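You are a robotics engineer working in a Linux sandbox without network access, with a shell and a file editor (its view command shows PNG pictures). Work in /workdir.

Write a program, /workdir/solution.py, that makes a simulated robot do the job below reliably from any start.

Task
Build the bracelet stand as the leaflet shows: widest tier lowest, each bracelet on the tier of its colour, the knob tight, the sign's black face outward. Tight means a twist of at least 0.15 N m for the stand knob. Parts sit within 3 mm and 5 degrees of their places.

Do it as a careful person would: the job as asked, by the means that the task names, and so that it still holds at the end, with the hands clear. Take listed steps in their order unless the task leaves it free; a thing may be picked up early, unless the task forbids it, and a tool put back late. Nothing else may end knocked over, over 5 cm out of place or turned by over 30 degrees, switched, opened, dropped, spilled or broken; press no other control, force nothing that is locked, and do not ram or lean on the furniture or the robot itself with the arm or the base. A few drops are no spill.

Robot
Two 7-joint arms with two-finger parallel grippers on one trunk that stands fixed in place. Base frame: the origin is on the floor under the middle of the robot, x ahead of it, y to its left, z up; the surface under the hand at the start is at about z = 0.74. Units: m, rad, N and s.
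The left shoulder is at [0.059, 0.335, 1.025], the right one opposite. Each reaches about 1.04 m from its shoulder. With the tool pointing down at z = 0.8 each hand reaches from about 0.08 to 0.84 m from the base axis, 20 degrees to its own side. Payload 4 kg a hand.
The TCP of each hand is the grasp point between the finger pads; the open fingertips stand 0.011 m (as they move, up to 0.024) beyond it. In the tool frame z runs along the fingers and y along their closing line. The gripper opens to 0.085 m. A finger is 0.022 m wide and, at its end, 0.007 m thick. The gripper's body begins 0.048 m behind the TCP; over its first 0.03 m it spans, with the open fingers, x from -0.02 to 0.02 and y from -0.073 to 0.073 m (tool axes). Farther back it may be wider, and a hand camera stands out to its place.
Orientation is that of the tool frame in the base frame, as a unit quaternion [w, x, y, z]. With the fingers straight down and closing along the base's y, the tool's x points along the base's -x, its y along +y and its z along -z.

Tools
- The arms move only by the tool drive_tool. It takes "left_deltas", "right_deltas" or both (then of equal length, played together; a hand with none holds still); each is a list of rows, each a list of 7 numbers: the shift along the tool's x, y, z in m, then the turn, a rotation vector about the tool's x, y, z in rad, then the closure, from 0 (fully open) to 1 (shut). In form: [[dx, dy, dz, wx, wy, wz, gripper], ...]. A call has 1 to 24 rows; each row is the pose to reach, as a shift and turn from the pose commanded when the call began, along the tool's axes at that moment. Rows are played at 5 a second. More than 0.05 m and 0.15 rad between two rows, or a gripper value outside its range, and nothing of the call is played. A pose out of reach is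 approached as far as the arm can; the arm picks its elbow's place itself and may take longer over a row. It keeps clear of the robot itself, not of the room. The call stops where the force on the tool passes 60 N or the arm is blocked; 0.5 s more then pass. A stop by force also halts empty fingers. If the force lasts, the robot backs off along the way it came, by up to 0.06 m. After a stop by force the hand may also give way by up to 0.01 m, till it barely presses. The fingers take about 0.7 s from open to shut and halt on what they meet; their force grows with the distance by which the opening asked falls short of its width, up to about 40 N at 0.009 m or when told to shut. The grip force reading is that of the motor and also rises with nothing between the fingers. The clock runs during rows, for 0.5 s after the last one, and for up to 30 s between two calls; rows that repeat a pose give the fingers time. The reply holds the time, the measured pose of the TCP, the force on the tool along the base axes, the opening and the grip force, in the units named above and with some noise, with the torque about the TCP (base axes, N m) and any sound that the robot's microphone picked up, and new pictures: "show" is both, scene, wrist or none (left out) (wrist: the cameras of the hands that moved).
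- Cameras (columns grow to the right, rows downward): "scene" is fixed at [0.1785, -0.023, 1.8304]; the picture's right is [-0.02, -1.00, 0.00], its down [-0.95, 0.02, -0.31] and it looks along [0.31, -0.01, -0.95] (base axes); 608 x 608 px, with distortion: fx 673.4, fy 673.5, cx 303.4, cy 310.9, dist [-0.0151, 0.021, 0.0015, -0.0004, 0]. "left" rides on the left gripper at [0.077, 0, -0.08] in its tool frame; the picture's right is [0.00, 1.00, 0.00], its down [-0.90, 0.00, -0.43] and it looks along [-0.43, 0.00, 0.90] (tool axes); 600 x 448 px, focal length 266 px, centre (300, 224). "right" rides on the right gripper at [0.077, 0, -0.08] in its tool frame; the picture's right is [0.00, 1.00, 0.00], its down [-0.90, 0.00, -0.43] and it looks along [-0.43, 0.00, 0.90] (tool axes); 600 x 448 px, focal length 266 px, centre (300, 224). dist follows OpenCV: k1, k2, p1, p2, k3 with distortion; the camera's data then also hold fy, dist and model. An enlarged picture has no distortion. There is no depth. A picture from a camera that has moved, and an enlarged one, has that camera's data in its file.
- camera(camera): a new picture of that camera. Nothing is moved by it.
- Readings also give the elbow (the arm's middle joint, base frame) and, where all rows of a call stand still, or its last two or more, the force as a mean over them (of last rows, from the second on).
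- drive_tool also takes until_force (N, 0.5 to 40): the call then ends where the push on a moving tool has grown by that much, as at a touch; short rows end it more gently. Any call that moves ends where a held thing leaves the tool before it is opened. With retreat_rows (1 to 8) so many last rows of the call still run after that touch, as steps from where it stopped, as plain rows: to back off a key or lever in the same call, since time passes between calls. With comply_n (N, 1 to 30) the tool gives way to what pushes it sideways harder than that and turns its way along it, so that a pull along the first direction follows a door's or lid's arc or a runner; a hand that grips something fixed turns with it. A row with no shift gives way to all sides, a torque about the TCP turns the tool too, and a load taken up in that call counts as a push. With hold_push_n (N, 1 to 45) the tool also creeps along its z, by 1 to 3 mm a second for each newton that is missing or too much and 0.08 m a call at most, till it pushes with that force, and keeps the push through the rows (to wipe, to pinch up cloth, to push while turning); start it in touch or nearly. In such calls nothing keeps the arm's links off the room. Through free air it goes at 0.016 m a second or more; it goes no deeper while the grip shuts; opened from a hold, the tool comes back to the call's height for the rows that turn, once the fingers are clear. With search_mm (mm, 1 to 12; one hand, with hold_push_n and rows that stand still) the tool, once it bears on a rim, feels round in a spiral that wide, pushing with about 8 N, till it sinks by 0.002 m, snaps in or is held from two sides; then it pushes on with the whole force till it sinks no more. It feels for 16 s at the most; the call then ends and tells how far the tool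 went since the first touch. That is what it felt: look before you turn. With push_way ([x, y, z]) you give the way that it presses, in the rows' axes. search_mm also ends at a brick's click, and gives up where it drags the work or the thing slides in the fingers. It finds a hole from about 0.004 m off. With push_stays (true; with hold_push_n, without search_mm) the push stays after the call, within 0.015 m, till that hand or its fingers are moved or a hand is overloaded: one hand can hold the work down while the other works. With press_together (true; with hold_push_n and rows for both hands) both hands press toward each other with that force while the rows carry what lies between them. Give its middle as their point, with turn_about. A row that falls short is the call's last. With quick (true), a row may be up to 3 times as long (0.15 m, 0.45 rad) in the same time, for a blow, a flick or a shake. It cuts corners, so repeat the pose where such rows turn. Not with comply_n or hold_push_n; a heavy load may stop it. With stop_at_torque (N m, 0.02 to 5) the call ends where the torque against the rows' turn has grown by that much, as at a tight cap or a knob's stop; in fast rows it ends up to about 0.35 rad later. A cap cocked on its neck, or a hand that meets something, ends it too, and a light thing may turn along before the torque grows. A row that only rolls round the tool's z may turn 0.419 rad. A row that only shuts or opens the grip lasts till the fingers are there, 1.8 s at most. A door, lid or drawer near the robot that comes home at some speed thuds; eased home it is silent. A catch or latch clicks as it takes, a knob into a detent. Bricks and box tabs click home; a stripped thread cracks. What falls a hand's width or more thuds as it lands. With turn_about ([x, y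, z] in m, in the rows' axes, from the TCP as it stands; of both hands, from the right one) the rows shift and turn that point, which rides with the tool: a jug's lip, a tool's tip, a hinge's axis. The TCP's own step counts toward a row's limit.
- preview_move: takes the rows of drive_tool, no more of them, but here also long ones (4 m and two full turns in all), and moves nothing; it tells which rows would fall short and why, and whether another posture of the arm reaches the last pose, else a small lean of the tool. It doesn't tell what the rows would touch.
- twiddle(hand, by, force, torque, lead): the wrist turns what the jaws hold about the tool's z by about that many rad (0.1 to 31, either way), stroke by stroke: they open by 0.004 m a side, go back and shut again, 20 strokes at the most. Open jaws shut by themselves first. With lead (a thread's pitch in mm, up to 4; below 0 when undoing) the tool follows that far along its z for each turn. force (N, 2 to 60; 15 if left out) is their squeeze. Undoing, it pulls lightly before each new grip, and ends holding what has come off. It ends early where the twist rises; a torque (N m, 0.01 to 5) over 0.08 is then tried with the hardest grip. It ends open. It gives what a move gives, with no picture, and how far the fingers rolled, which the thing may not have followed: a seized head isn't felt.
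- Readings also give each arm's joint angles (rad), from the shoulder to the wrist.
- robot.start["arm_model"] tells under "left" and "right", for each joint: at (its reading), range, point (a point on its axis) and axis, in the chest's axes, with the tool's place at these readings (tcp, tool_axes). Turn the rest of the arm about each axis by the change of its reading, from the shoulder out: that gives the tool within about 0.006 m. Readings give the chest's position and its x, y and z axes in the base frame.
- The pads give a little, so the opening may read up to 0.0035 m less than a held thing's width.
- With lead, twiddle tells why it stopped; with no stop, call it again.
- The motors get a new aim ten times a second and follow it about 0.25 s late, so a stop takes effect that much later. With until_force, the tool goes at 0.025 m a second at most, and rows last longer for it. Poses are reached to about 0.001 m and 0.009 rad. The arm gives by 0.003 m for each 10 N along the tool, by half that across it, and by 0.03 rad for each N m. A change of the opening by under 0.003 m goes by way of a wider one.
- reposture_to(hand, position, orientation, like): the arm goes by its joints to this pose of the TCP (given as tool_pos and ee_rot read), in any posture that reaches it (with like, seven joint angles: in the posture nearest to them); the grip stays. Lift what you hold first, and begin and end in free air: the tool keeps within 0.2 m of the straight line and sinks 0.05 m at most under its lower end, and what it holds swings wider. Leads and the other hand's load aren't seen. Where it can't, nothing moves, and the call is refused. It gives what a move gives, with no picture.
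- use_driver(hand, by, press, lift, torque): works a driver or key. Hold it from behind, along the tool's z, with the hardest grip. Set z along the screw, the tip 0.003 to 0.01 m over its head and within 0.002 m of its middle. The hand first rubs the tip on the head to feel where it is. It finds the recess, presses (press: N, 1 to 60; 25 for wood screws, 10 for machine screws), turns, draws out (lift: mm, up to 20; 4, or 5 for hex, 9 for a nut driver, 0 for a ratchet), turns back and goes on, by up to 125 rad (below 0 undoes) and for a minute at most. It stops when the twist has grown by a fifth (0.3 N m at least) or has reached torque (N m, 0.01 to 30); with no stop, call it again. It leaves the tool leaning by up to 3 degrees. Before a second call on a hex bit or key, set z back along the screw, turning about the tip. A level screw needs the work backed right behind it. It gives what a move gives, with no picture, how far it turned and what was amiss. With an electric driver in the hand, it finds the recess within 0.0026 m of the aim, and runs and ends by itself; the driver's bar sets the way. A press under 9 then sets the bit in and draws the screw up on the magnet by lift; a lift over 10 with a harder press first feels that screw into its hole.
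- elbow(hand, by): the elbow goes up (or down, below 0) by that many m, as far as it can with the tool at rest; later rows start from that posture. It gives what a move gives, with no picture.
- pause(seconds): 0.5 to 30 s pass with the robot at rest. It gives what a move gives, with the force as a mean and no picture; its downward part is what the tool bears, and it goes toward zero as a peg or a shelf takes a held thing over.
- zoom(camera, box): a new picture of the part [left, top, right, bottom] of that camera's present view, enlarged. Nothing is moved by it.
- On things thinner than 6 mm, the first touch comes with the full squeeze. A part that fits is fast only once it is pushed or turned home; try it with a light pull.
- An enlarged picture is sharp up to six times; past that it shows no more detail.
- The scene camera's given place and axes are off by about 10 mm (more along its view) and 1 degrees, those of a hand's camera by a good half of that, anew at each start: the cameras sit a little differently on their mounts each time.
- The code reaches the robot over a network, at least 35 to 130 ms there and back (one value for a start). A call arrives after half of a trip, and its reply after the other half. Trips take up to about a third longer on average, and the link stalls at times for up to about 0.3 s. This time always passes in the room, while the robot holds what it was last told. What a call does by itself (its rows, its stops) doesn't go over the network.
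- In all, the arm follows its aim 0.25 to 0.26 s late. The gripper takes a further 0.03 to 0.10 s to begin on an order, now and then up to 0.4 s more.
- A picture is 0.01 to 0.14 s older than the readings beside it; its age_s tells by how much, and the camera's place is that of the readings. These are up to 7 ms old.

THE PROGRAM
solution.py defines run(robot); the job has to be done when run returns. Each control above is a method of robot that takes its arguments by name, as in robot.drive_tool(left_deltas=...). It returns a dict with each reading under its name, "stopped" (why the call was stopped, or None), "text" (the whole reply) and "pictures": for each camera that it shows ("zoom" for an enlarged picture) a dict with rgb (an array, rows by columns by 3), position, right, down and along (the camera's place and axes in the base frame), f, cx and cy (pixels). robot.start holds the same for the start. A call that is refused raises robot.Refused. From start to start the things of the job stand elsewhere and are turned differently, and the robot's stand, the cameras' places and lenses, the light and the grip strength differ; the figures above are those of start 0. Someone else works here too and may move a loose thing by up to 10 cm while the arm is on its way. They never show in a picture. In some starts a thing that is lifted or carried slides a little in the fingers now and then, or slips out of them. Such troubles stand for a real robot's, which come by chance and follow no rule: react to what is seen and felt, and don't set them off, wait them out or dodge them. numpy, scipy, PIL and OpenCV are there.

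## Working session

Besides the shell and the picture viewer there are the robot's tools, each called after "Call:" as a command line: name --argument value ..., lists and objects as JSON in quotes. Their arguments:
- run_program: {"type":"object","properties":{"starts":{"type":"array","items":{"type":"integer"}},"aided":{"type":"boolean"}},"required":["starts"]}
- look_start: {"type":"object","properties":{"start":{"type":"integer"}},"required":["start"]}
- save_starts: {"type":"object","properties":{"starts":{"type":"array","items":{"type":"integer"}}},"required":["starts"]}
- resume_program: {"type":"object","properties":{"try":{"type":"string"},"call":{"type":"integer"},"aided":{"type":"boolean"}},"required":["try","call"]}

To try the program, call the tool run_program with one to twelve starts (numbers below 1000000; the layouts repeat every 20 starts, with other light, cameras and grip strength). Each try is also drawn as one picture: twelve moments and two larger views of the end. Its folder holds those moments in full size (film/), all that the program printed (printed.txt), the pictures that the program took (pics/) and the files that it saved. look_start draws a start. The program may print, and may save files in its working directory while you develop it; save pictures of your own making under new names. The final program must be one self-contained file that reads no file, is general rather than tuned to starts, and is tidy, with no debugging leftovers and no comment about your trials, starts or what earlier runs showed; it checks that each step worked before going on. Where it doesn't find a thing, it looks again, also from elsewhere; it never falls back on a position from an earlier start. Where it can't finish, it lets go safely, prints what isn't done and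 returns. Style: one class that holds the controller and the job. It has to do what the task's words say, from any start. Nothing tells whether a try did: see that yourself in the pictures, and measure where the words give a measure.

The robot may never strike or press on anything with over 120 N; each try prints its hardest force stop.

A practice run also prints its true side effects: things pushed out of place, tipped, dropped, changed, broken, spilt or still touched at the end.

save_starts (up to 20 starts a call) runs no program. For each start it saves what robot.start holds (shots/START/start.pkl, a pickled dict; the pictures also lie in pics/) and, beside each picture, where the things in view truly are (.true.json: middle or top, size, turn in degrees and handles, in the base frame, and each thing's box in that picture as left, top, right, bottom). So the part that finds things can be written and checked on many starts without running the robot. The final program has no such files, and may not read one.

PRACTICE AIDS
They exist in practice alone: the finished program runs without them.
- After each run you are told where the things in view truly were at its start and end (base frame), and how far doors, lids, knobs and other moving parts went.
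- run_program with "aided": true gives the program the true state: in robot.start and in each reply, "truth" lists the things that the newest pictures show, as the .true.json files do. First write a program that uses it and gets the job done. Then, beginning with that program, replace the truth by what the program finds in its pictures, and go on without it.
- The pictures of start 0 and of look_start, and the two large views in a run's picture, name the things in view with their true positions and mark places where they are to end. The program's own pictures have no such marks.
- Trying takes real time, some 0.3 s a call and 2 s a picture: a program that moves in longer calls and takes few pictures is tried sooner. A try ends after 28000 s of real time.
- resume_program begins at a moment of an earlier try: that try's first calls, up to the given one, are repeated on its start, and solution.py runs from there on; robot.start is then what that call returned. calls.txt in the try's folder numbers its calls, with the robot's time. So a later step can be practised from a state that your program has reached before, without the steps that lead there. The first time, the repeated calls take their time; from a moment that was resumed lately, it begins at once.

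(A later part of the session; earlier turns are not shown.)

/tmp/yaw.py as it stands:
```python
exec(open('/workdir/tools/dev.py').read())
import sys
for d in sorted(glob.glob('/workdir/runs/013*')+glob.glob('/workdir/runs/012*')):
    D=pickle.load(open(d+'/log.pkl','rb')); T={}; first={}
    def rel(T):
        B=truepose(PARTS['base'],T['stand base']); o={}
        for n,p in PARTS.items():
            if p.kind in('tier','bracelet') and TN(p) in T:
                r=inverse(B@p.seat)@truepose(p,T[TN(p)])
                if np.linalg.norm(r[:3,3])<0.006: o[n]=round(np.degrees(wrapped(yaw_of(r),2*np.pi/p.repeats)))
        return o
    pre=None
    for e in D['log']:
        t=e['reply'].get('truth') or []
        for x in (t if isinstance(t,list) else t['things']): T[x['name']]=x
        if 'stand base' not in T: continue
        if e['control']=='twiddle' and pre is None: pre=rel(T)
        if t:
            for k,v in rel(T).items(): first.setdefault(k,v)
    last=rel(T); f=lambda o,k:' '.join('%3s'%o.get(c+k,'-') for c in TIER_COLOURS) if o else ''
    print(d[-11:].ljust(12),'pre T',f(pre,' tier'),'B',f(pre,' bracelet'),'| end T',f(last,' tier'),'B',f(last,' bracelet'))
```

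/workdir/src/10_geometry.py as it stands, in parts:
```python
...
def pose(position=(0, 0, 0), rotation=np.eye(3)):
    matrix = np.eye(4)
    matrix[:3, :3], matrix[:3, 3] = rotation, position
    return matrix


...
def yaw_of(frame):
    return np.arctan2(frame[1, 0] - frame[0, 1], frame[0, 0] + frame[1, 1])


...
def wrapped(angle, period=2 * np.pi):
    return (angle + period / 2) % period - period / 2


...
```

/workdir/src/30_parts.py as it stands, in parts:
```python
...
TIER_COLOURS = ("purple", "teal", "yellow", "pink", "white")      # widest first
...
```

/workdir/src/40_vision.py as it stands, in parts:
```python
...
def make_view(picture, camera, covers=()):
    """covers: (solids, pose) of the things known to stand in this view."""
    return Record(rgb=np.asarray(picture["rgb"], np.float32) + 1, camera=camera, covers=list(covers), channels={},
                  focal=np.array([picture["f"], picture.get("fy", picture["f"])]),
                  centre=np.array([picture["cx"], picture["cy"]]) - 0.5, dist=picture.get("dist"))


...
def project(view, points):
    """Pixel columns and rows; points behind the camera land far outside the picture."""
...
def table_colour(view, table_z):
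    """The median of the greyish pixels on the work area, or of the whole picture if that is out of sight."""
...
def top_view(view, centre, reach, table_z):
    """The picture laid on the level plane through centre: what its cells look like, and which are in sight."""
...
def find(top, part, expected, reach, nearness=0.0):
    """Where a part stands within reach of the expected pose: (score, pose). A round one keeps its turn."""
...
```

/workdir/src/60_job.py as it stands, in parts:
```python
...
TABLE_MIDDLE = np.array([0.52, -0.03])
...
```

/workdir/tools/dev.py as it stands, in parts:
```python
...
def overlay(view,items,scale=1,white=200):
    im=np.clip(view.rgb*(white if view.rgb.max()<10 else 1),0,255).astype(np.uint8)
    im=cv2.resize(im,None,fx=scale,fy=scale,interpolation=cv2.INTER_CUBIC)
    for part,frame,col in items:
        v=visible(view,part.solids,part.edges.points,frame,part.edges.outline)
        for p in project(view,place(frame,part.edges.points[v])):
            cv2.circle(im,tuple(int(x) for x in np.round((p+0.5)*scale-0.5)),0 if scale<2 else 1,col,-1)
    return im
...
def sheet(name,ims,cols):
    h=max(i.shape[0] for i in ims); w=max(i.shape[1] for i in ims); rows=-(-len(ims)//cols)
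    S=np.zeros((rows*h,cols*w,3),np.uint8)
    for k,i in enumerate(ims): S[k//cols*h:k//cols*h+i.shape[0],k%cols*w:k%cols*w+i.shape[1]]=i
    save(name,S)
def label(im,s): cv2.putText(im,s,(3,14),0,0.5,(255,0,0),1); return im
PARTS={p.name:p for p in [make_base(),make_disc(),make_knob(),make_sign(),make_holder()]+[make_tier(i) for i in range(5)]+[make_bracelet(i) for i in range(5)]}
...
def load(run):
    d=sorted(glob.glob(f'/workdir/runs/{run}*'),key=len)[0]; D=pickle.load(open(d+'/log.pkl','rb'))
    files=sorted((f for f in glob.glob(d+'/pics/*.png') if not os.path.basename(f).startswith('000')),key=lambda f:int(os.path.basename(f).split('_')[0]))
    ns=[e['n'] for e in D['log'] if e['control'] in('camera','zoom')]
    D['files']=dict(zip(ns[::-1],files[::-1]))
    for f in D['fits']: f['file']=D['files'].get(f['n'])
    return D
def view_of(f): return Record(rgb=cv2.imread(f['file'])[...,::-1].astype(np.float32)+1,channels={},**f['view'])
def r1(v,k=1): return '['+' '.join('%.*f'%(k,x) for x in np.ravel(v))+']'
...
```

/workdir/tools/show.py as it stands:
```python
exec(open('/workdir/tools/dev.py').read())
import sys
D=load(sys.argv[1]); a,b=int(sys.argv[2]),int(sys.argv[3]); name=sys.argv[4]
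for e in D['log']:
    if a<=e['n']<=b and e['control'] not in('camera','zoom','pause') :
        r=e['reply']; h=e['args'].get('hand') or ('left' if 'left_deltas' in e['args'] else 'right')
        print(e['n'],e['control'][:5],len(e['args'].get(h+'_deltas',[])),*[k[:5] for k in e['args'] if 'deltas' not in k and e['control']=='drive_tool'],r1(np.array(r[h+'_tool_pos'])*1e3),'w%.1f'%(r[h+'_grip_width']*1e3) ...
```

```bash
cd /workdir && grep -v settle runs/018_start116/dev.txt | awk '$1>=55 && $1<=100' | cut -c1-150 | head -40
```

```text
  56  133.7 survey off: [('base', None), ('sign holder', 13), ('sign', 13), ('purple tier', 13), ('teal tier', 11), ('yellow tier', 14), ('pink tier',
  56  133.7    adjust [-2.58 -5.34 8.83] [0.02 0.67 0.29] z 0.7490 px [0.04 0.08 0.06 0.05 0.09]
  56  133.7 ==== begin purple tier cpu 44 real 282
  58  141.1 survey off: [('base', None), ('knob', None)] clutter 5891
  66  169.1 plan purple tier: right yaw -80 lean 12 seat 0
  71  180.3    fit purple tier pic 71 share 0.92 moved [-1.0 0.9 -0.1] err[0.0 -0.1 -0.2] yaw+5.0 tilt 0/0
  71  180.3    fit purple tier pic 71 share 0.92 moved [-1.0 0.9 -0.1] err[0.0 -0.1 -0.2] yaw+5.0 tilt 0/0
  72  180.3    fit purple tier pic 72 share 0.95 moved [0.1 -0.1 -0.0] err[0.1 -0.3 -0.2] yaw+5.0 tilt 0/0
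  72  180.3 measure purple tier err[0.1 -0.3 -0.2] yaw-0.5 tilt 0/0
  72  180.3 plan purple tier: right yaw -135 lean 12 seat 0
  76  188.8    fit purple tier pic 76 share 0.99 moved [0.8 0.1 -0.0] err[0.9 -0.2 -0.3] yaw-0.5 tilt 0/0
  78  191.9 creep False right [282.7 349.5 774.3] w68.3 F[-0.3 -0.9 0.0]
  79  192.9 grip right [282.9 349.4 774.1] w47.9 F[-0.3 0.0 0.0] gf 22
  80  194.9 creep False right [282.8 348.4 799.8] w47.9 F[0.0 0.8 -0.7]
  83  200.6    fit purple tier pic 83 share 0.96 moved [0.5 0.2 -4.4] err[-0.1 -0.5 0.4] yaw-4.1 tilt 0/0
  83  200.6 measure_held local [-4.9 0.4 38.2] lean 0.1
  83  200.6    fit base pic 83 share 0.63 moved [-2.1 1.9 -0.1] err[-0.1 8.9 -0.1] yaw-0.1 tilt 0/0
  85  204.2 creep False right [447.6 47.4 814.6] w46.9 F[0.6 -0.7 -0.4]
  86  205.6 creep True right [448.3 48.0 812.4] w46.9 F[-1.0 0.3 -0.1]
  90  223.6    drive_tool says: the right tool went since the first touch: [-0.0079, 0.0045, 0.0008]
  91  224.7 creep True right [442.3 54.8 811.8] w46.9 F[-0.3 0.9 -0.5]
  91  224.7 work_in False off [-5.4 6.9 9.5]
  91  224.7 set_down False off [-5.4 6.9 9.5]
  93  227.5 creep False right [441.3 53.1 846.9] w46.9 F[0.8 0.3 -0.4]
  96  231.4    fit purple tier pic 96 share 0.64 moved [-1.4 -2.3 -1.5] err[-0.8 -2.8 9.8] yaw-4.1 tilt 1/10
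  96  231.4 measure_held local [-8.1 0.8 39.0] lean 1.2
  96  231.4    fit base pic 96 share 0.63 moved [0.1 0.5 -0.2] err[0.0 9.4 -0.3] yaw-0.1 tilt 0/0
  98  235.1 creep False right [448.7 49.2 816.2] w46.9 F[0.0 0.2 -0.7]
 100  237.8 creep True right [447.6 51.3 810.3] w46.9 F[-1.1 0.3 -0.3]
```

```bash
cd /workdir && python3 tools/show.py 018_start102 204 209 "yellow tier" | cut -c1-150; echo; python3 tools/show.py 018_start102 222 230 "yellow tier" | cut -c1-150; echo;  python3 tools/show.py 018_start102 244 250 "yellow tier" | cut -c1-150; echo; python3 tools/show.py 018_start102 579 585 "size sign" | cut -c1-150; echo;  python3 tools/show.py 018_start106 222 228 "yellow tier" | cut -c1-150; echo; python3 tools/show.py 018_start106 239 244 "yellow tier" | cut -c1-150; grep -h 'grip' runs/018_start10[0126]/dev.txt | grep -v 'gf [0-2]$' | awk '{print $(NF-5),$NF}' | tr '\n' ';' | cut -c1-900
```

```text
205 drive 1 [444.1 247.1 796.5] w62.4 [0 -0 0]  ([0.443, 0.246, 0.761], 1.0, 0)
206 drive 6 until [443.3 245.4 774.5] w62.4 [-1 0 -0]  ([0.443, 0.246, 0.761], 1.0, 0)
207 drive 1 [443.4 245.4 774.7] w41.0 [0 0 1]  ([0.443, 0.246, 0.761], 1.0, 0)
208 drive 7 until [444.4 245.7 799.7] w26.2 [-0 -0 -0]  ([0.444, 0.246, 0.761], -2.0, 0)
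209 drive 7 [445.2 245.8 802.1] w26.2 [-0 0 1] stopped in row 1 (le ([0.444, 0.246, 0.761], -2.0, 0)

222 drive 6 until [442.3 245.4 775.6] w62.7 [0 0 0]  ([0.444, 0.246, 0.761], -2.0, 0)
223 drive 1 [442.3 245.5 776.0] w41.5 [0 1 0]  ([0.444, 0.245, 0.762], -2.0, 0)
224 drive 7 until [442.3 246.5 801.2] w41.5 [-1 -1 -2]  ([0.444, 0.246, 0.775], -1.0, 0)
225 drive 11 [513.5 48.1 946.2] w41.5 [0 -0 -1]  ([0.516, 0.048, 0.919], -2.0, 0)
228 drive 11 [444.4 244.7 801.3] w41.5 [-1 0 0]  ([0.446, 0.245, 0.774], 2.0, 0)
229 drive 11 until [443.5 245.8 788.4] w41.5 [-0 0 0] stopped in row 6 (ri ([0.446, 0.246, 0.761], 2.0, 0)
230 drive 1 [444.1 244.9 788.5] w61.7 [-1 1 -1]  ([0.446, 0.246, 0.761], 2.0, 0)

244 drive 2 [445.9 244.7 796.0] w62.1 [0 0 0]  ([0.446, 0.246, 0.761], 2.0, 0)
245 drive 6 until [445.8 245.2 774.3] w62.1 [1 -0 -0]  ([0.446, 0.246, 0.761], 2.0, 0)
246 drive 1 [446.2 245.5 774.5] w40.9 [-0 0 0]  ([0.446, 0.246, 0.761], 2.0, 0)
247 drive 7 until [446.8 244.6 799.2] w40.9 [-0 -0 -0]  ([0.446, 0.245, 0.786], 2.0, 0)
248 drive 9 [436.9 180.1 904.3] w25.9 [0 -0 1] stopped in row 7 (le ([0.451, 0.244, 0.761], 3.0, 0)
249 drive 5 [436.7 180.5 1098.9] w25.9 [0 0 -1]  ([0.451, 0.244, 0.761], 3.0, 0)
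250 repos 0 [329.8 550.4 1099.9] w25.9 [0 -0 0]  ([0.451, 0.244, 0.761], 3.0, 0)

579 drive 1 [558.8 161.7 812.3] w14.2 [0 -0 0]  ([0.558, 0.126, 0.77], -90.0, 0)
580 drive 6 until [558.9 161.7 787.5] w14.2 [0 -0 1]  ([0.558, 0.126, 0.77], -90.0, 0)
581 drive 1 [558.5 161.7 787.4] w4.8 [-2 0 -0]  ([0.558, 0.126, 0.77], -90.0, 0)
582 drive 7 until [558.4 161.3 811.8] w4.8 [-0 0 -0]  ([0.558, 0.125, 0.795], -91.0, 0)
583 drive 18 [552.9 157.9 994.6] w0.1 [1 -1 0] stopped in row 8 (le ([0.599, 0.101, 0.751], -66.0, 102)
584 drive 3 [553.1 157.4 1099.0] w0.1 [-0 -1 -1]  ([0.599, 0.101, 0.751], -66.0, 102)
585 repos 0 [329.8 549.8 1100.4] w0.1 [-0 -0 -0]  ([0.599, 0.101, 0.751], -66.0, 102)

222 drive 2 [446.2 232.6 797.5] w62.1 [-0 0 -0]  ([0.446, 0.232, 0.761], -63.0, 0)
223 drive 6 until [447.1 232.7 773.8] w62.1 [0 -0 0]  ([0.446, 0.232, 0.761], -63.0, 0)
224 drive 1 [447.5 233.0 774.2] w41.2 [0 0 -0]  ([0.447, 0.231, 0.761], -63.0, 0)
225 drive 7 until [447.3 233.0 799.5] w41.2 [0 0 -1]  ([0.447, 0.231, 0.787], -63.0, 0)
226 drive 10 [354.6 104.3 945.4] w25.9 [1 0 -1] stopped in row 10 (l ([0.415, 0.176, 0.761], -75.0, 0)
227 drive 4 [353.9 101.7 1102.5] w25.9 [0 0 1]  ([0.415, 0.176, 0.761], -75.0, 0)
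228 repos 0 [329.7 550.4 1100.2] w25.9 [-0 0 0]  ([0.415, 0.176, 0.761], -75.0, 0)

239 drive 1 [416.8 177.1 796.6] w62.5 [0 0 0]  ([0.415, 0.176, 0.761], -75.0, 0)
240 drive 6 until [416.9 176.0 774.5] w62.5 [0 -0 0]  ([0.415, 0.176, 0.761], -75.0, 0)
241 drive 1 [417.2 175.9 775.2] w41.0 [-0 0 0]  ([0.415, 0.176, 0.761], -75.0, 0)
242 drive 7 until [417.2 176.2 799.7] w26.2 [0 0 -1]  ([0.416, 0.176, 0.761], -77.0, 0)
243 drive 7 [417.7 178.8 819.2] w26.2 [1 2 7] stopped in row 2 (ri ([0.416, 0.174, 0.761], -77.0, 0)
244 repos 0 [330.0 -549.4 1100.8] w26.2 [-1 -0 -0]  ([0.416, 0.174, 0.761], -77.0, 0)
w47.5 31;w78.3 30;w44.4 31;w75.1 31;w41.1 30;w75.5 30;w75.5 30;w76.0 30;w37.9 31;w71.4 31;w34.4 31;w66.6 31;w66.9 31;w33.3 31;w27.7 31;w27.8 30;w4.4 28;w4.3 28;w4.4 28;w4.3 28;w4.7 28;w47.4 35;w77.6 35;w44.2 35;w75.0 35;w40.9 35;w75.8 34;w37.9 35;w70.7 35;w70.6 34;w35.3 34;w66.5 35;w31.8 35;w27.5 35;w27.5 27;w4.7 31;w4.6 32;w4.8 32;w47.1 43;w78.0 43;w77.9 43;w44.1 42;w75.2 43;w41.0 43;w41.5 43;w40.9 43;w40.7 43;w75.7 43;w38.1 43;w70.9 43;w34.7 42;w68.1 43;w33.6 43;w27.6 42;w27.6 29;w4.8 39;w4.8 39;w0.0 33;w0.1 32;w47.6 43;w77.7 43;w78.3 43;w44.3 43;w75.4 44;w75.1 43;w41.2 43;w41.0 43;w40.7 42;w75.7 43;w75.5 42;w37.9 43;w71.4 43;w34.7 42;w66.4 43;w34.1 43;w27.6 43;w27.4 25;w4.5 40;w5.2 41;w4.3 40;w4.8 40;
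```

```bash
cd /workdir && cat > /tmp/s116.py <<'E'
exec(open('/workdir/tools/dev.py').read())
D=load('018_start116'); S=pickle.load(open('/workdir/runs/018_start116/state_56.pkl','rb')); V=S['vars']
pic=dict(S['start']['pictures']['scene']); pic['rgb']=cv2.imread(D['files'][58])[...,::-1]
v=make_view(pic,V['mount']['scene']); top=top_view(v,np.r_[TABLE_MIDDLE,V['table_z']+0.012],0.66,V['table_z'])
b=PARTS['base']; s,f=find(top,b,pose((*TABLE_MIDDLE,V['table_z'])),0.6,0.5); print(s,f[:3,3],np.degrees(yaw_of(f)))
s,f=find(top,b,pose((0.45,0.041,V['table_z'])),0.02,0.5); print(s,f[:3,3],np.degrees(yaw_of(f)))
c=project(v,np.array([0.431,0.041,0.764])).astype(int); rgb=v.rgb/table_colour(v,0.74); patch=rgb[c[1]-25:c[1]+25,c[0]-25:c[0]+25]
print(table_colour(v,0.74),np.percentile(cv2.cvtColor(np.float32(patch),cv2.COLOR_RGB2HSV).reshape(-1,3),[10,50,90],axis=0))
m=np.uint8(top.maps['walnut']*255)[::-1,::-1]
sheet('/tmp/a.png',[pic['rgb'],np.dstack([m]*3)],2)
E
python3 /tmp/s116.py; grep -v settle runs/018_start116/dev.txt | awk '$1>=128 && $1<=150' | cut -c1-150 | head; python3 tools/show.py 018_start116 228 232 "yellow tier" | cut -c1-150
```

```text
0.3189336359500885 [0.45       0.046      0.73991739] 0.0
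0.3189336359500885 [0.45       0.046      0.73991739] 0.0
[177. 185. 188.] [[3.25603127e+00 6.11265190e-02 5.98870039e-01]
 [3.25379303e+02 1.05981350e-01 6.66666687e-01]
 [3.58318985e+02 1.67986169e-01 7.45762706e-01]]
 128  292.6 !! insert it won't go into its place
 130  299.4 creep True right [282.5 350.3 782.2] w46.9 F[0.3 -0.6 0.1]
 131  300.6 grip right [282.4 350.3 782.2] w68.4 F[0.5 -0.2 0.2] gf 0
 133  304.6    drive_tool says: right hand out of reach, approached as far as the arm can: row 7 (row 7: joint 4 at its end (1 is at the shoulder); sh
 134  313.8 ==== begin purple tier cpu 71 real 573
 136  314.9 survey off: [('base', 9)] clutter 5860
 136  314.9 plan purple tier: left yaw 44 lean 24 seat 0
 139  322.9    fit purple tier pic 139 share 0.82 moved [-0.7 -0.0 -0.1] err[-0.6 -0.3 -0.3] yaw-5.5 tilt 0/0
 139  322.9    fit purple tier pic 139 share 0.83 moved [-0.7 1.9 -0.1] err[-0.6 -0.3 -0.3] yaw-5.5 tilt 0/0
 140  322.9    fit purple tier pic 140 share 0.98 moved [0.3 0.2 -0.1] err[-0.3 -0.2 -0.5] yaw-5.5 tilt 0/0
228 drive 6 until [451.4 51.2 809.1] w47.6 [-0 -0 1] stopped in row 3 (ri ([0.449, 0.22, 0.761], -72.0, 0)
229 drive 1 [450.8 50.9 818.3] w47.6 [-0 1 -1]  ([0.449, 0.22, 0.761], -72.0, 0)
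230 drive 13 [279.2 354.6 799.5] w47.6 [-0 -1 -0]  ([0.454, 0.249, 0.761], -83.0, 0)
231 drive 11 until [280.3 353.0 776.4] w47.6 [0 -0 1] stopped in row 9 (ri ([0.454, 0.249, 0.761], -83.0, 0)
232 drive 1 [279.9 352.4 776.1] w68.3 [0 1 -1]  ([0.454, 0.249, 0.761], -83.0, 0)
```

View /tmp/a.png

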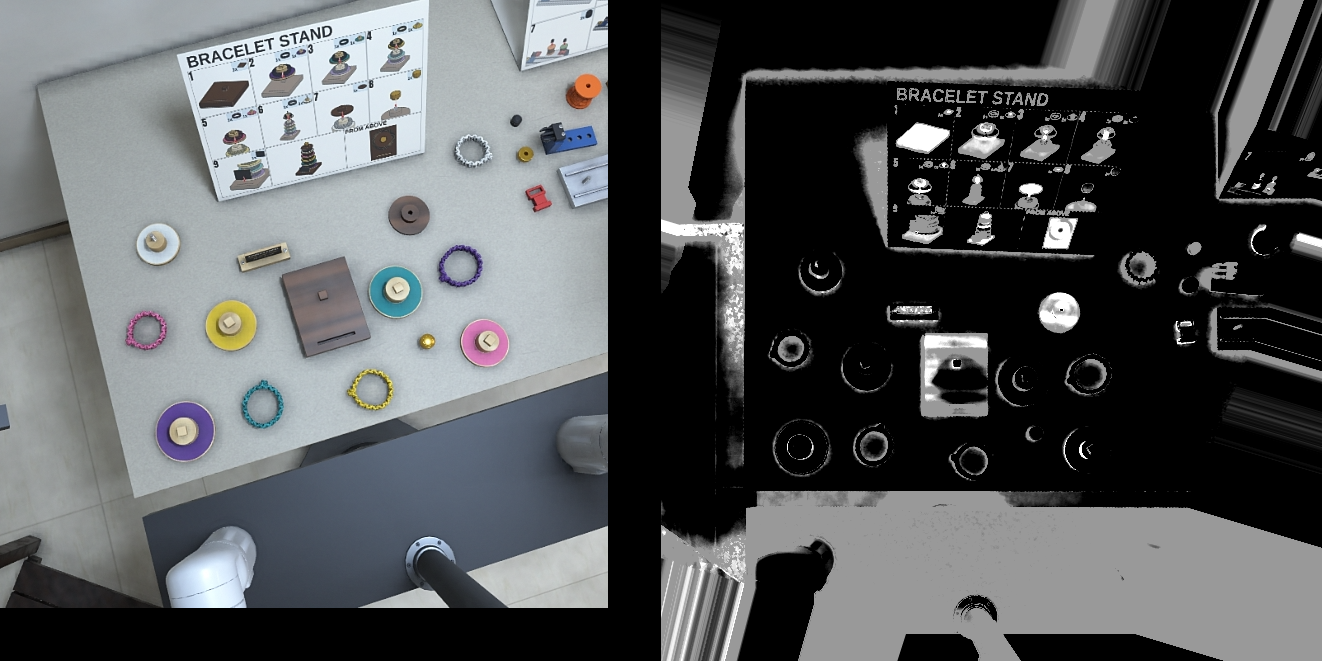

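```bash
cd /workdir && sed -i "s#sorted(glob.glob('/workdir/runs/013\*')+glob.glob('/workdir/runs/012\*'))#sorted(glob.glob('/workdir/runs/%s*'%sys.argv[1]))#" /tmp/yaw.py && cp /tmp/yaw.py tools/yaw.py && python3 tools/yaw.py 018; cat > /tmp/tw.py <<'E'
exec(open('/workdir/tools/dev.py').read())
import sys
D=load(sys.argv[1]); on=0
for e in D['log']:
    r=e['reply']
    if e['control']=='twiddle' and not on: on=e['n']
    if on and e['n']<on+12:
        T={t['name']:t for t in r.get('truth') or []}
        print(e['n'],e['control'],(r.get('stopped') or '')[:30],*['%s:%s'%(k[:2]+k.split()[-1][0],t['yaw']) for k,t in T.items() if 'tier' in k or 'sample' in k or 'knob' in k or 'disc' in k or 'base' in k])
E
python3 /tmp/tw.py 018_start110;  python3 /tmp/tw.py 018_start106
```

```text
18_start100  pre T   1  -1  -3  -6  -8 B   1   1   0   1 -18 | end T  -2  -1  -1  -1  -1 B  -3  -4  -6  -7 -12
18_start101  pre T   0  -3  -5  -7  -9 B  -1  -1  -6  -6 -11 | end T  -3  -2  -2  -2  -2 B  -4  -2  -4  -1  -3
18_start102  pre T   0  -2  -4  -7  -9 B  -2   1   1   0  -1 | end T  -2  -2  -2  -2  -2 B  -5  -2  -3  -3  -3
18_start103  pre T   1  -2  -4  -6  -8 B  -2   0  -2   0  -2 | end T  -2  -2  -2  -2  -2 B  -6  -5  -7  -8 -11
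18_start104  pre T  -1  -2  -3  -5  -5 B  -2   1  -4 -10 -11 | end T  -3  -1  -3  -2  -2 B  -4  -2  -4  -8  -8
18_start106  pre T   0  -2  -4  -6  -9 B  -1   0   0   1   0 | end T  -2  -1  -1  -1  -1 B  -1   0  -2  -1  -2
18_start107  pre T   0  -2  -4  -6  -8 B  -3  -1   4   0 -15 | end T  -2  -2  -2  -2  -1 B  -6  -5  -2  -7  -8
18_start110  pre T   1  -1  -3  -5  -7 B  -1   1  -1 -14 -18 | end T  -2  -2  -2  -1  -1 B  -4  -3  -8 -10 -12
18_start114  pre T   0  -2  -4  -6  -6 B   0  -1   1  -2   0 | end T  -2  -2  -1  -1  -1 B  -3  -6  -5 -10 -10
18_start115  pre T   0  -2  -5  -7  -9 B   0   0   1 -12  -1 | end T  -2  -2  -1  -1  -1 B  -2  -3  -2  -6  -6
18_start116  pre T  B  | end T  B 
18_start117  pre T  -1  -3  -5  -7  -9 B   0   0   1  -2  -2 | end T  -2  -2  -1  -1  -1 B  -2  -2   0  -3  -3
421 twiddle  stb:-90.0 put:1.0 tet:-91.0 yet:-93.0 pit:85.0 pib:-14.0 wht:83.0 whb:-18.0 tod:68.0 stk:57.0
422 twiddle  stb:-90.0 put:0.0 tet:-92.0 yet:-95.0 pit:83.0 pib:-16.0 wht:81.0 whb:-19.0 tod:66.0 stk:-127.0
423 twiddle the twist at the wrist rose to stb:-90.0 put:-2.0 tet:-95.0 yet:-97.0 pit:81.0 pib:-18.0 wht:79.0 whb:-22.0 tod:64.0 stk:-86.0
424 drive_tool  stb:-90.0 put:-2.0 tet:-95.0 yet:-97.0 pit:81.0 pib:-18.0 wht:79.0 whb:-22.0 tod:64.0 stk:-86.0
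425 drive_tool  stb:-90.0 put:-2.0 tet:-90.0 yet:-88.0 pit:94.0 pib:-4.0 wht:97.0 whb:-4.0 tod:82.0 stk:-68.0
426 drive_tool  stb:-90.0 put:-2.0 tet:-92.0 yet:-92.0 pit:85.0 pib:-14.0 wht:83.0 whb:-18.0 tod:68.0 stk:-82.0
427 drive_tool  stb:-90.0 put:-2.0 tet:-92.0 yet:-91.0 pit:90.0 pib:-8.0 wht:93.0 whb:-8.0 tod:77.0 stk:-73.0
428 drive_tool  stb:-90.0 put:-2.0 tet:-92.0 yet:-92.0 pit:89.0 pib:-10.0 wht:87.0 whb:-14.0 tod:72.0 stk:-78.0
429 drive_tool  stb:-90.0 put:-2.0 tet:-92.0 yet:-91.0 pit:89.0 pib:-10.0 wht:89.0 whb:-12.0 tod:74.0 stk:-76.0
430 drive_tool  stb:-90.0 put:-2.0 tet:-92.0 yet:-91.0 pit:89.0 pib:-10.0 wht:89.0 whb:-12.0 tod:74.0 stk:-76.0
431 drive_tool  stb:-90.0 put:-2.0 tet:-92.0 yet:-91.0 pit:89.0 pib:-10.0 wht:89.0 whb:-12.0 tod:74.0 stk:-76.0
432 pause  stb:-90.0 put:-2.0 tet:-92.0 yet:-91.0 pit:89.0 pib:-10.0 wht:89.0 whb:-12.0 tod:74.0 stk:-76.0
487 twiddle  stb:94.0 put:-86.0 tet:-88.0 yet:-90.0 pit:-92.0 wht:85.0 tod:47.0 stk:-131.0
488 twiddle  stb:94.0 put:-86.0 tet:-88.0 yet:-91.0 pit:-93.0 wht:85.0 tod:47.0 stk:51.0
489 twiddle the twist at the wrist rose to stb:94.0 put:-88.0 tet:-91.0 yet:-93.0 pit:-95.0 wht:83.0 tod:45.0 stk:114.0
490 drive_tool  stb:94.0 put:-88.0 tet:-90.0 yet:-93.0 pit:-95.0 wht:83.0 tod:45.0 stk:114.0
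491 drive_tool  stb:94.0 put:-88.0 tet:-87.0 yet:-84.0 pit:-82.0 wht:100.0 tod:62.0 stk:132.0
492 drive_tool  stb:94.0 put:-88.0 tet:-88.0 yet:-89.0 pit:-91.0 wht:87.0 tod:49.0 stk:118.0
493 drive_tool  stb:94.0 put:-88.0 tet:-88.0 yet:-87.0 pit:-86.0 wht:97.0 tod:58.0 stk:128.0
494 drive_tool  stb:94.0 put:-88.0 tet:-88.0 yet:-87.0 pit:-87.0 wht:91.0 tod:53.0 stk:122.0
495 drive_tool  stb:94.0 put:-88.0 tet:-88.0 yet:-87.0 pit:-86.0 wht:93.0 tod:55.0 stk:124.0
496 drive_tool  stb:94.0 put:-88.0 tet:-88.0 yet:-87.0 pit:-86.0 wht:93.0 tod:55.0 stk:124.0
497 drive_tool  stb:94.0 put:-88.0 tet:-88.0 yet:-87.0 pit:-86.0 wht:93.0 tod:55.0 stk:124.0
498 pause  stb:94.0 put:-88.0 tet:-88.0 yet:-87.0 pit:-86.0 wht:93.0 tod:55.0 stk:124.0
```

```bash
cd /workdir && cat > /tmp/tw2.py <<'E'
exec(open('/workdir/tools/dev.py').read())
import sys
for run in sys.argv[1:]:
  D=load(run); print(run)
  for c in TIER_COLOURS[2:]:
    out=[]; last=None
    for e in D['log']:
        T={t['name']:t for t in e['reply'].get('truth') or []}
        t,b=T.get(c+' tier'),T.get(c+' sample bracelet')
        if t and b and np.hypot(*(np.array(t['centre'])-b['centre'])[:2])<0.006 and b['centre'][2]-t['foot_top_z'][0]<0.0195:
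            s=(round(np.degrees(wrapped(np.radians(t['yaw']),np.pi/2))),round(np.degrees(wrapped(np.radians(b['yaw']),np.pi/2))))
            if s!=last: out.append('%d%s:%d/%d'%(e['n'],'T' if e['control']=='twiddle' else '',*s)); last=s
    print('  ',c,' '.join(out))
E
python3 /tmp/tw2.py 018_start110 018_start103 018_start100 018_start114 | cut -c1-420; grep -E 'begin (knob|top)|start_thread' runs/018_start1{10,03,00,14}/dev.txt | cut -c1-70
```

```text
018_start110
   yellow 221:5/-1 433:-1/-8 475:-2/-8
   pink 280:7/-1 311:7/-2 312:6/-3 417:4/-5 421T:-5/-14 422T:-7/-16 423T:-9/-18 425:4/-4 426:-5/-14 427:0/-8 428:-1/-10
   white 343:7/1 358:7/-3 417:4/-7 421T:-7/-18 422T:-9/-19 423T:-11/-22 425:7/-4 426:-7/-18 427:3/-8 428:-3/-14 429:-1/-12
018_start103
   yellow 218:-2/-7 246:-3/-8 412:-8/-13
   pink 275:-2/-7 276:-2/-8 305:0/-6 412:-8/-14
   white 333:1/-8 412:-8/-17
018_start100
   yellow 236:6/1 249:5/1 254:5/-1 271:5/1 299:5/0 511:-1/-6
   pink 331:6/0 360:7/1 361:6/1 511:-1/-7
   white 392:8/-1 410:8/-3 479:7/-3 480:4/-6 485T:-8/-18 487T:-11/-22 489:6/-4 490:-7/-18 491:2/-8 492:-4/-14 493:-1/-12
018_start114
   yellow 286:1/-7 299:0/-7 304:0/-3 333:0/-4 430:1/-3 511:-5/-9
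   pink 363:2/-6 393:2/-7 394:2/-6 511:-5/-14
   white 424:4/-5 453:4/-4 511:-5/-14
runs/018_start110/dev.txt: 366  679.0 ==== begin top disc cpu 132 real
runs/018_start110/dev.txt: 393  724.4 ==== begin knob cpu 138 real 120
runs/018_start110/dev.txt: 418  765.4 start_thread True off [0.6 -0.1 
runs/018_start103/dev.txt: 341  638.2 ==== begin top disc cpu 126 real
runs/018_start103/dev.txt: 367  684.0 ==== begin knob cpu 134 real 113
runs/018_start103/dev.txt: 398  729.0 start_thread True off [0.4 -0.1 
runs/018_start100/dev.txt: 418  721.6 ==== begin top disc cpu 128 real
runs/018_start100/dev.txt: 445  765.2 ==== begin knob cpu 134 real 126
runs/018_start100/dev.txt: 481  818.4 start_thread True off [0.6 0.2 8
runs/018_start114/dev.txt: 432  770.5 ==== begin top disc cpu 138 real
runs/018_start114/dev.txt: 461  818.9 ==== begin knob cpu 146 real 131
runs/018_start114/dev.txt: 496  871.6 start_thread True off [-0.9 0.4 
```

```bash
cd /workdir && grep -B4 '!! measure_stand' runs/018_start114/dev.txt | cut -c1-140; cat > /tmp/sh.py <<'E'
exec(open('/workdir/tools/dev.py').read())
import collections
R=collections.defaultdict(list)
for d in sorted(glob.glob('/workdir/runs/018*')):
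    if '116' in d: continue
    D=pickle.load(open(d+'/log.pkl','rb'))
    for f in D['fits']:
        fr=np.round(np.array(f['free'])*[1e3,1e3,1e3,57.3,57.3,57.3],1)
        kind={(6,6,.5):'stand-base',(6,6,.3):'stand-guide',(6,1,4):'held',(5,5,.3):'pick',(10,10,.3):'measure',(20,20,10):'cal'}.get(tuple(fr[:3]),'inspect')
        if kind=='measure' and f['view']['focal'][0]<300: continue
        e=np.linalg.norm((f['found']-f['truth'])[:2,3])*1e3 if f['truth'] is not None else -1
        R[kind,f['part'].split()[-1]].append((f['share'],e))
for k,v in sorted(R.items()):
    v=np.array(v); print(k,len(v),'share',r1(np.percentile(v[:,0],[0,5,25,50]),2),'err',r1(np.percentile(v[:,1],[50,95,100])))
E
python3 /tmp/sh.py; cat > /tmp/s114.py <<'E'
exec(open('/workdir/tools/dev.py').read())
D=load('018_start114'); ims=[]
for f in D['fits']:
    if f['n']==227 and f['part']!='yellow tier':
        v=view_of(f); p=PARTS[f['part']]; ims.append(label(overlay(v,[(p,f['truth'],(0,255,0)),(p,f['found'],(255,0,0))]),'%.2f'%f['share']))
sheet('/tmp/a.png',ims,2)
E
python3 /tmp/s114.py
```

```text
 227  418.3    fit yellow tier pic 227 share 0.68 moved [0.3 -0.5 -0.9] err[0.5 -0.9 -0.8] yaw+1.4 tilt 0/0
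 227  418.3 measure_held local [0.2 0.1 34.2] lean 0.1
 227  418.3    fit base pic 227 share 0.75 moved [1.0 -0.8 -0.0] err[-0.1 -0.1 -0.7] yaw+0.2 tilt 0/0
 227  418.3    fit teal tier pic 227 share 0.47 moved [0.3 0.1 -0.0] err[0.2 -0.3 -0.7] yaw-2.8 tilt 0/0
 227  418.3 !! measure_stand the stand isn't where it was
('cal', 'tier') 588 share [0.00 0.00 0.75 0.87] err [5.8 25.7 157.4]
('held', 'bracelet') 55 share [0.63 0.70 0.76 0.81] err [0.9 1.7 2.1]
('held', 'disc') 11 share [0.93 0.94 0.95 0.96] err [0.8 1.5 1.9]
('held', 'knob') 11 share [0.64 0.65 0.71 0.74] err [0.9 1.6 1.6]
('held', 'tier') 59 share [0.13 0.78 0.89 0.93] err [0.6 1.2 1.5]
('inspect', 'bracelet') 68 share [0.74 0.76 0.82 0.86] err [1.0 1.7 2.1]
('inspect', 'disc') 11 share [0.54 0.54 0.59 0.67] err [0.4 0.7 0.7]
('inspect', 'knob') 11 share [0.71 0.78 0.86 0.91] err [1.0 1.3 1.4]
('inspect', 'sign') 7 share [0.94 0.94 0.96 0.98] err [0.5 0.8 0.9]
('inspect', 'tier') 55 share [0.82 0.87 0.98 1.00] err [0.5 0.8 1.1]
('measure', 'bracelet') 55 share [0.72 0.74 0.79 0.83] err [0.7 1.6 2.0]
('measure', 'disc') 11 share [0.71 0.72 0.80 0.81] err [0.4 0.8 0.8]
('measure', 'knob') 11 share [0.70 0.70 0.72 0.75] err [0.5 0.6 0.6]
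('measure', 'sign') 32 share [0.45 0.51 0.76 0.81] err [0.6 45.9 48.2]
('measure', 'tier') 61 share [0.72 0.93 0.94 0.96] err [0.4 0.9 1.2]
('pick', 'bracelet') 68 share [0.67 0.77 0.84 0.91] err [1.0 1.8 2.0]
('pick', 'disc') 11 share [0.67 0.70 0.80 0.87] err [0.5 1.0 1.1]
('pick', 'knob') 11 share [0.35 0.39 0.48 0.53] err [0.8 1.4 1.5]
('pick', 'sign') 32 share [0.20 0.30 0.48 0.59] err [0.8 44.8 47.7]
('pick', 'tier') 61 share [0.47 0.63 0.88 0.95] err [0.5 0.9 1.4]
('stand-base', 'base') 176 share [0.00 0.40 0.75 0.85] err [0.6 1.4 2.5]
('stand-guide', 'disc') 11 share [0.52 0.53 0.60 0.71] err [0.5 0.8 0.8]
('stand-guide', 'tier') 112 share [0.47 0.66 0.97 1.00] err [0.5 1.0 1.5]
```

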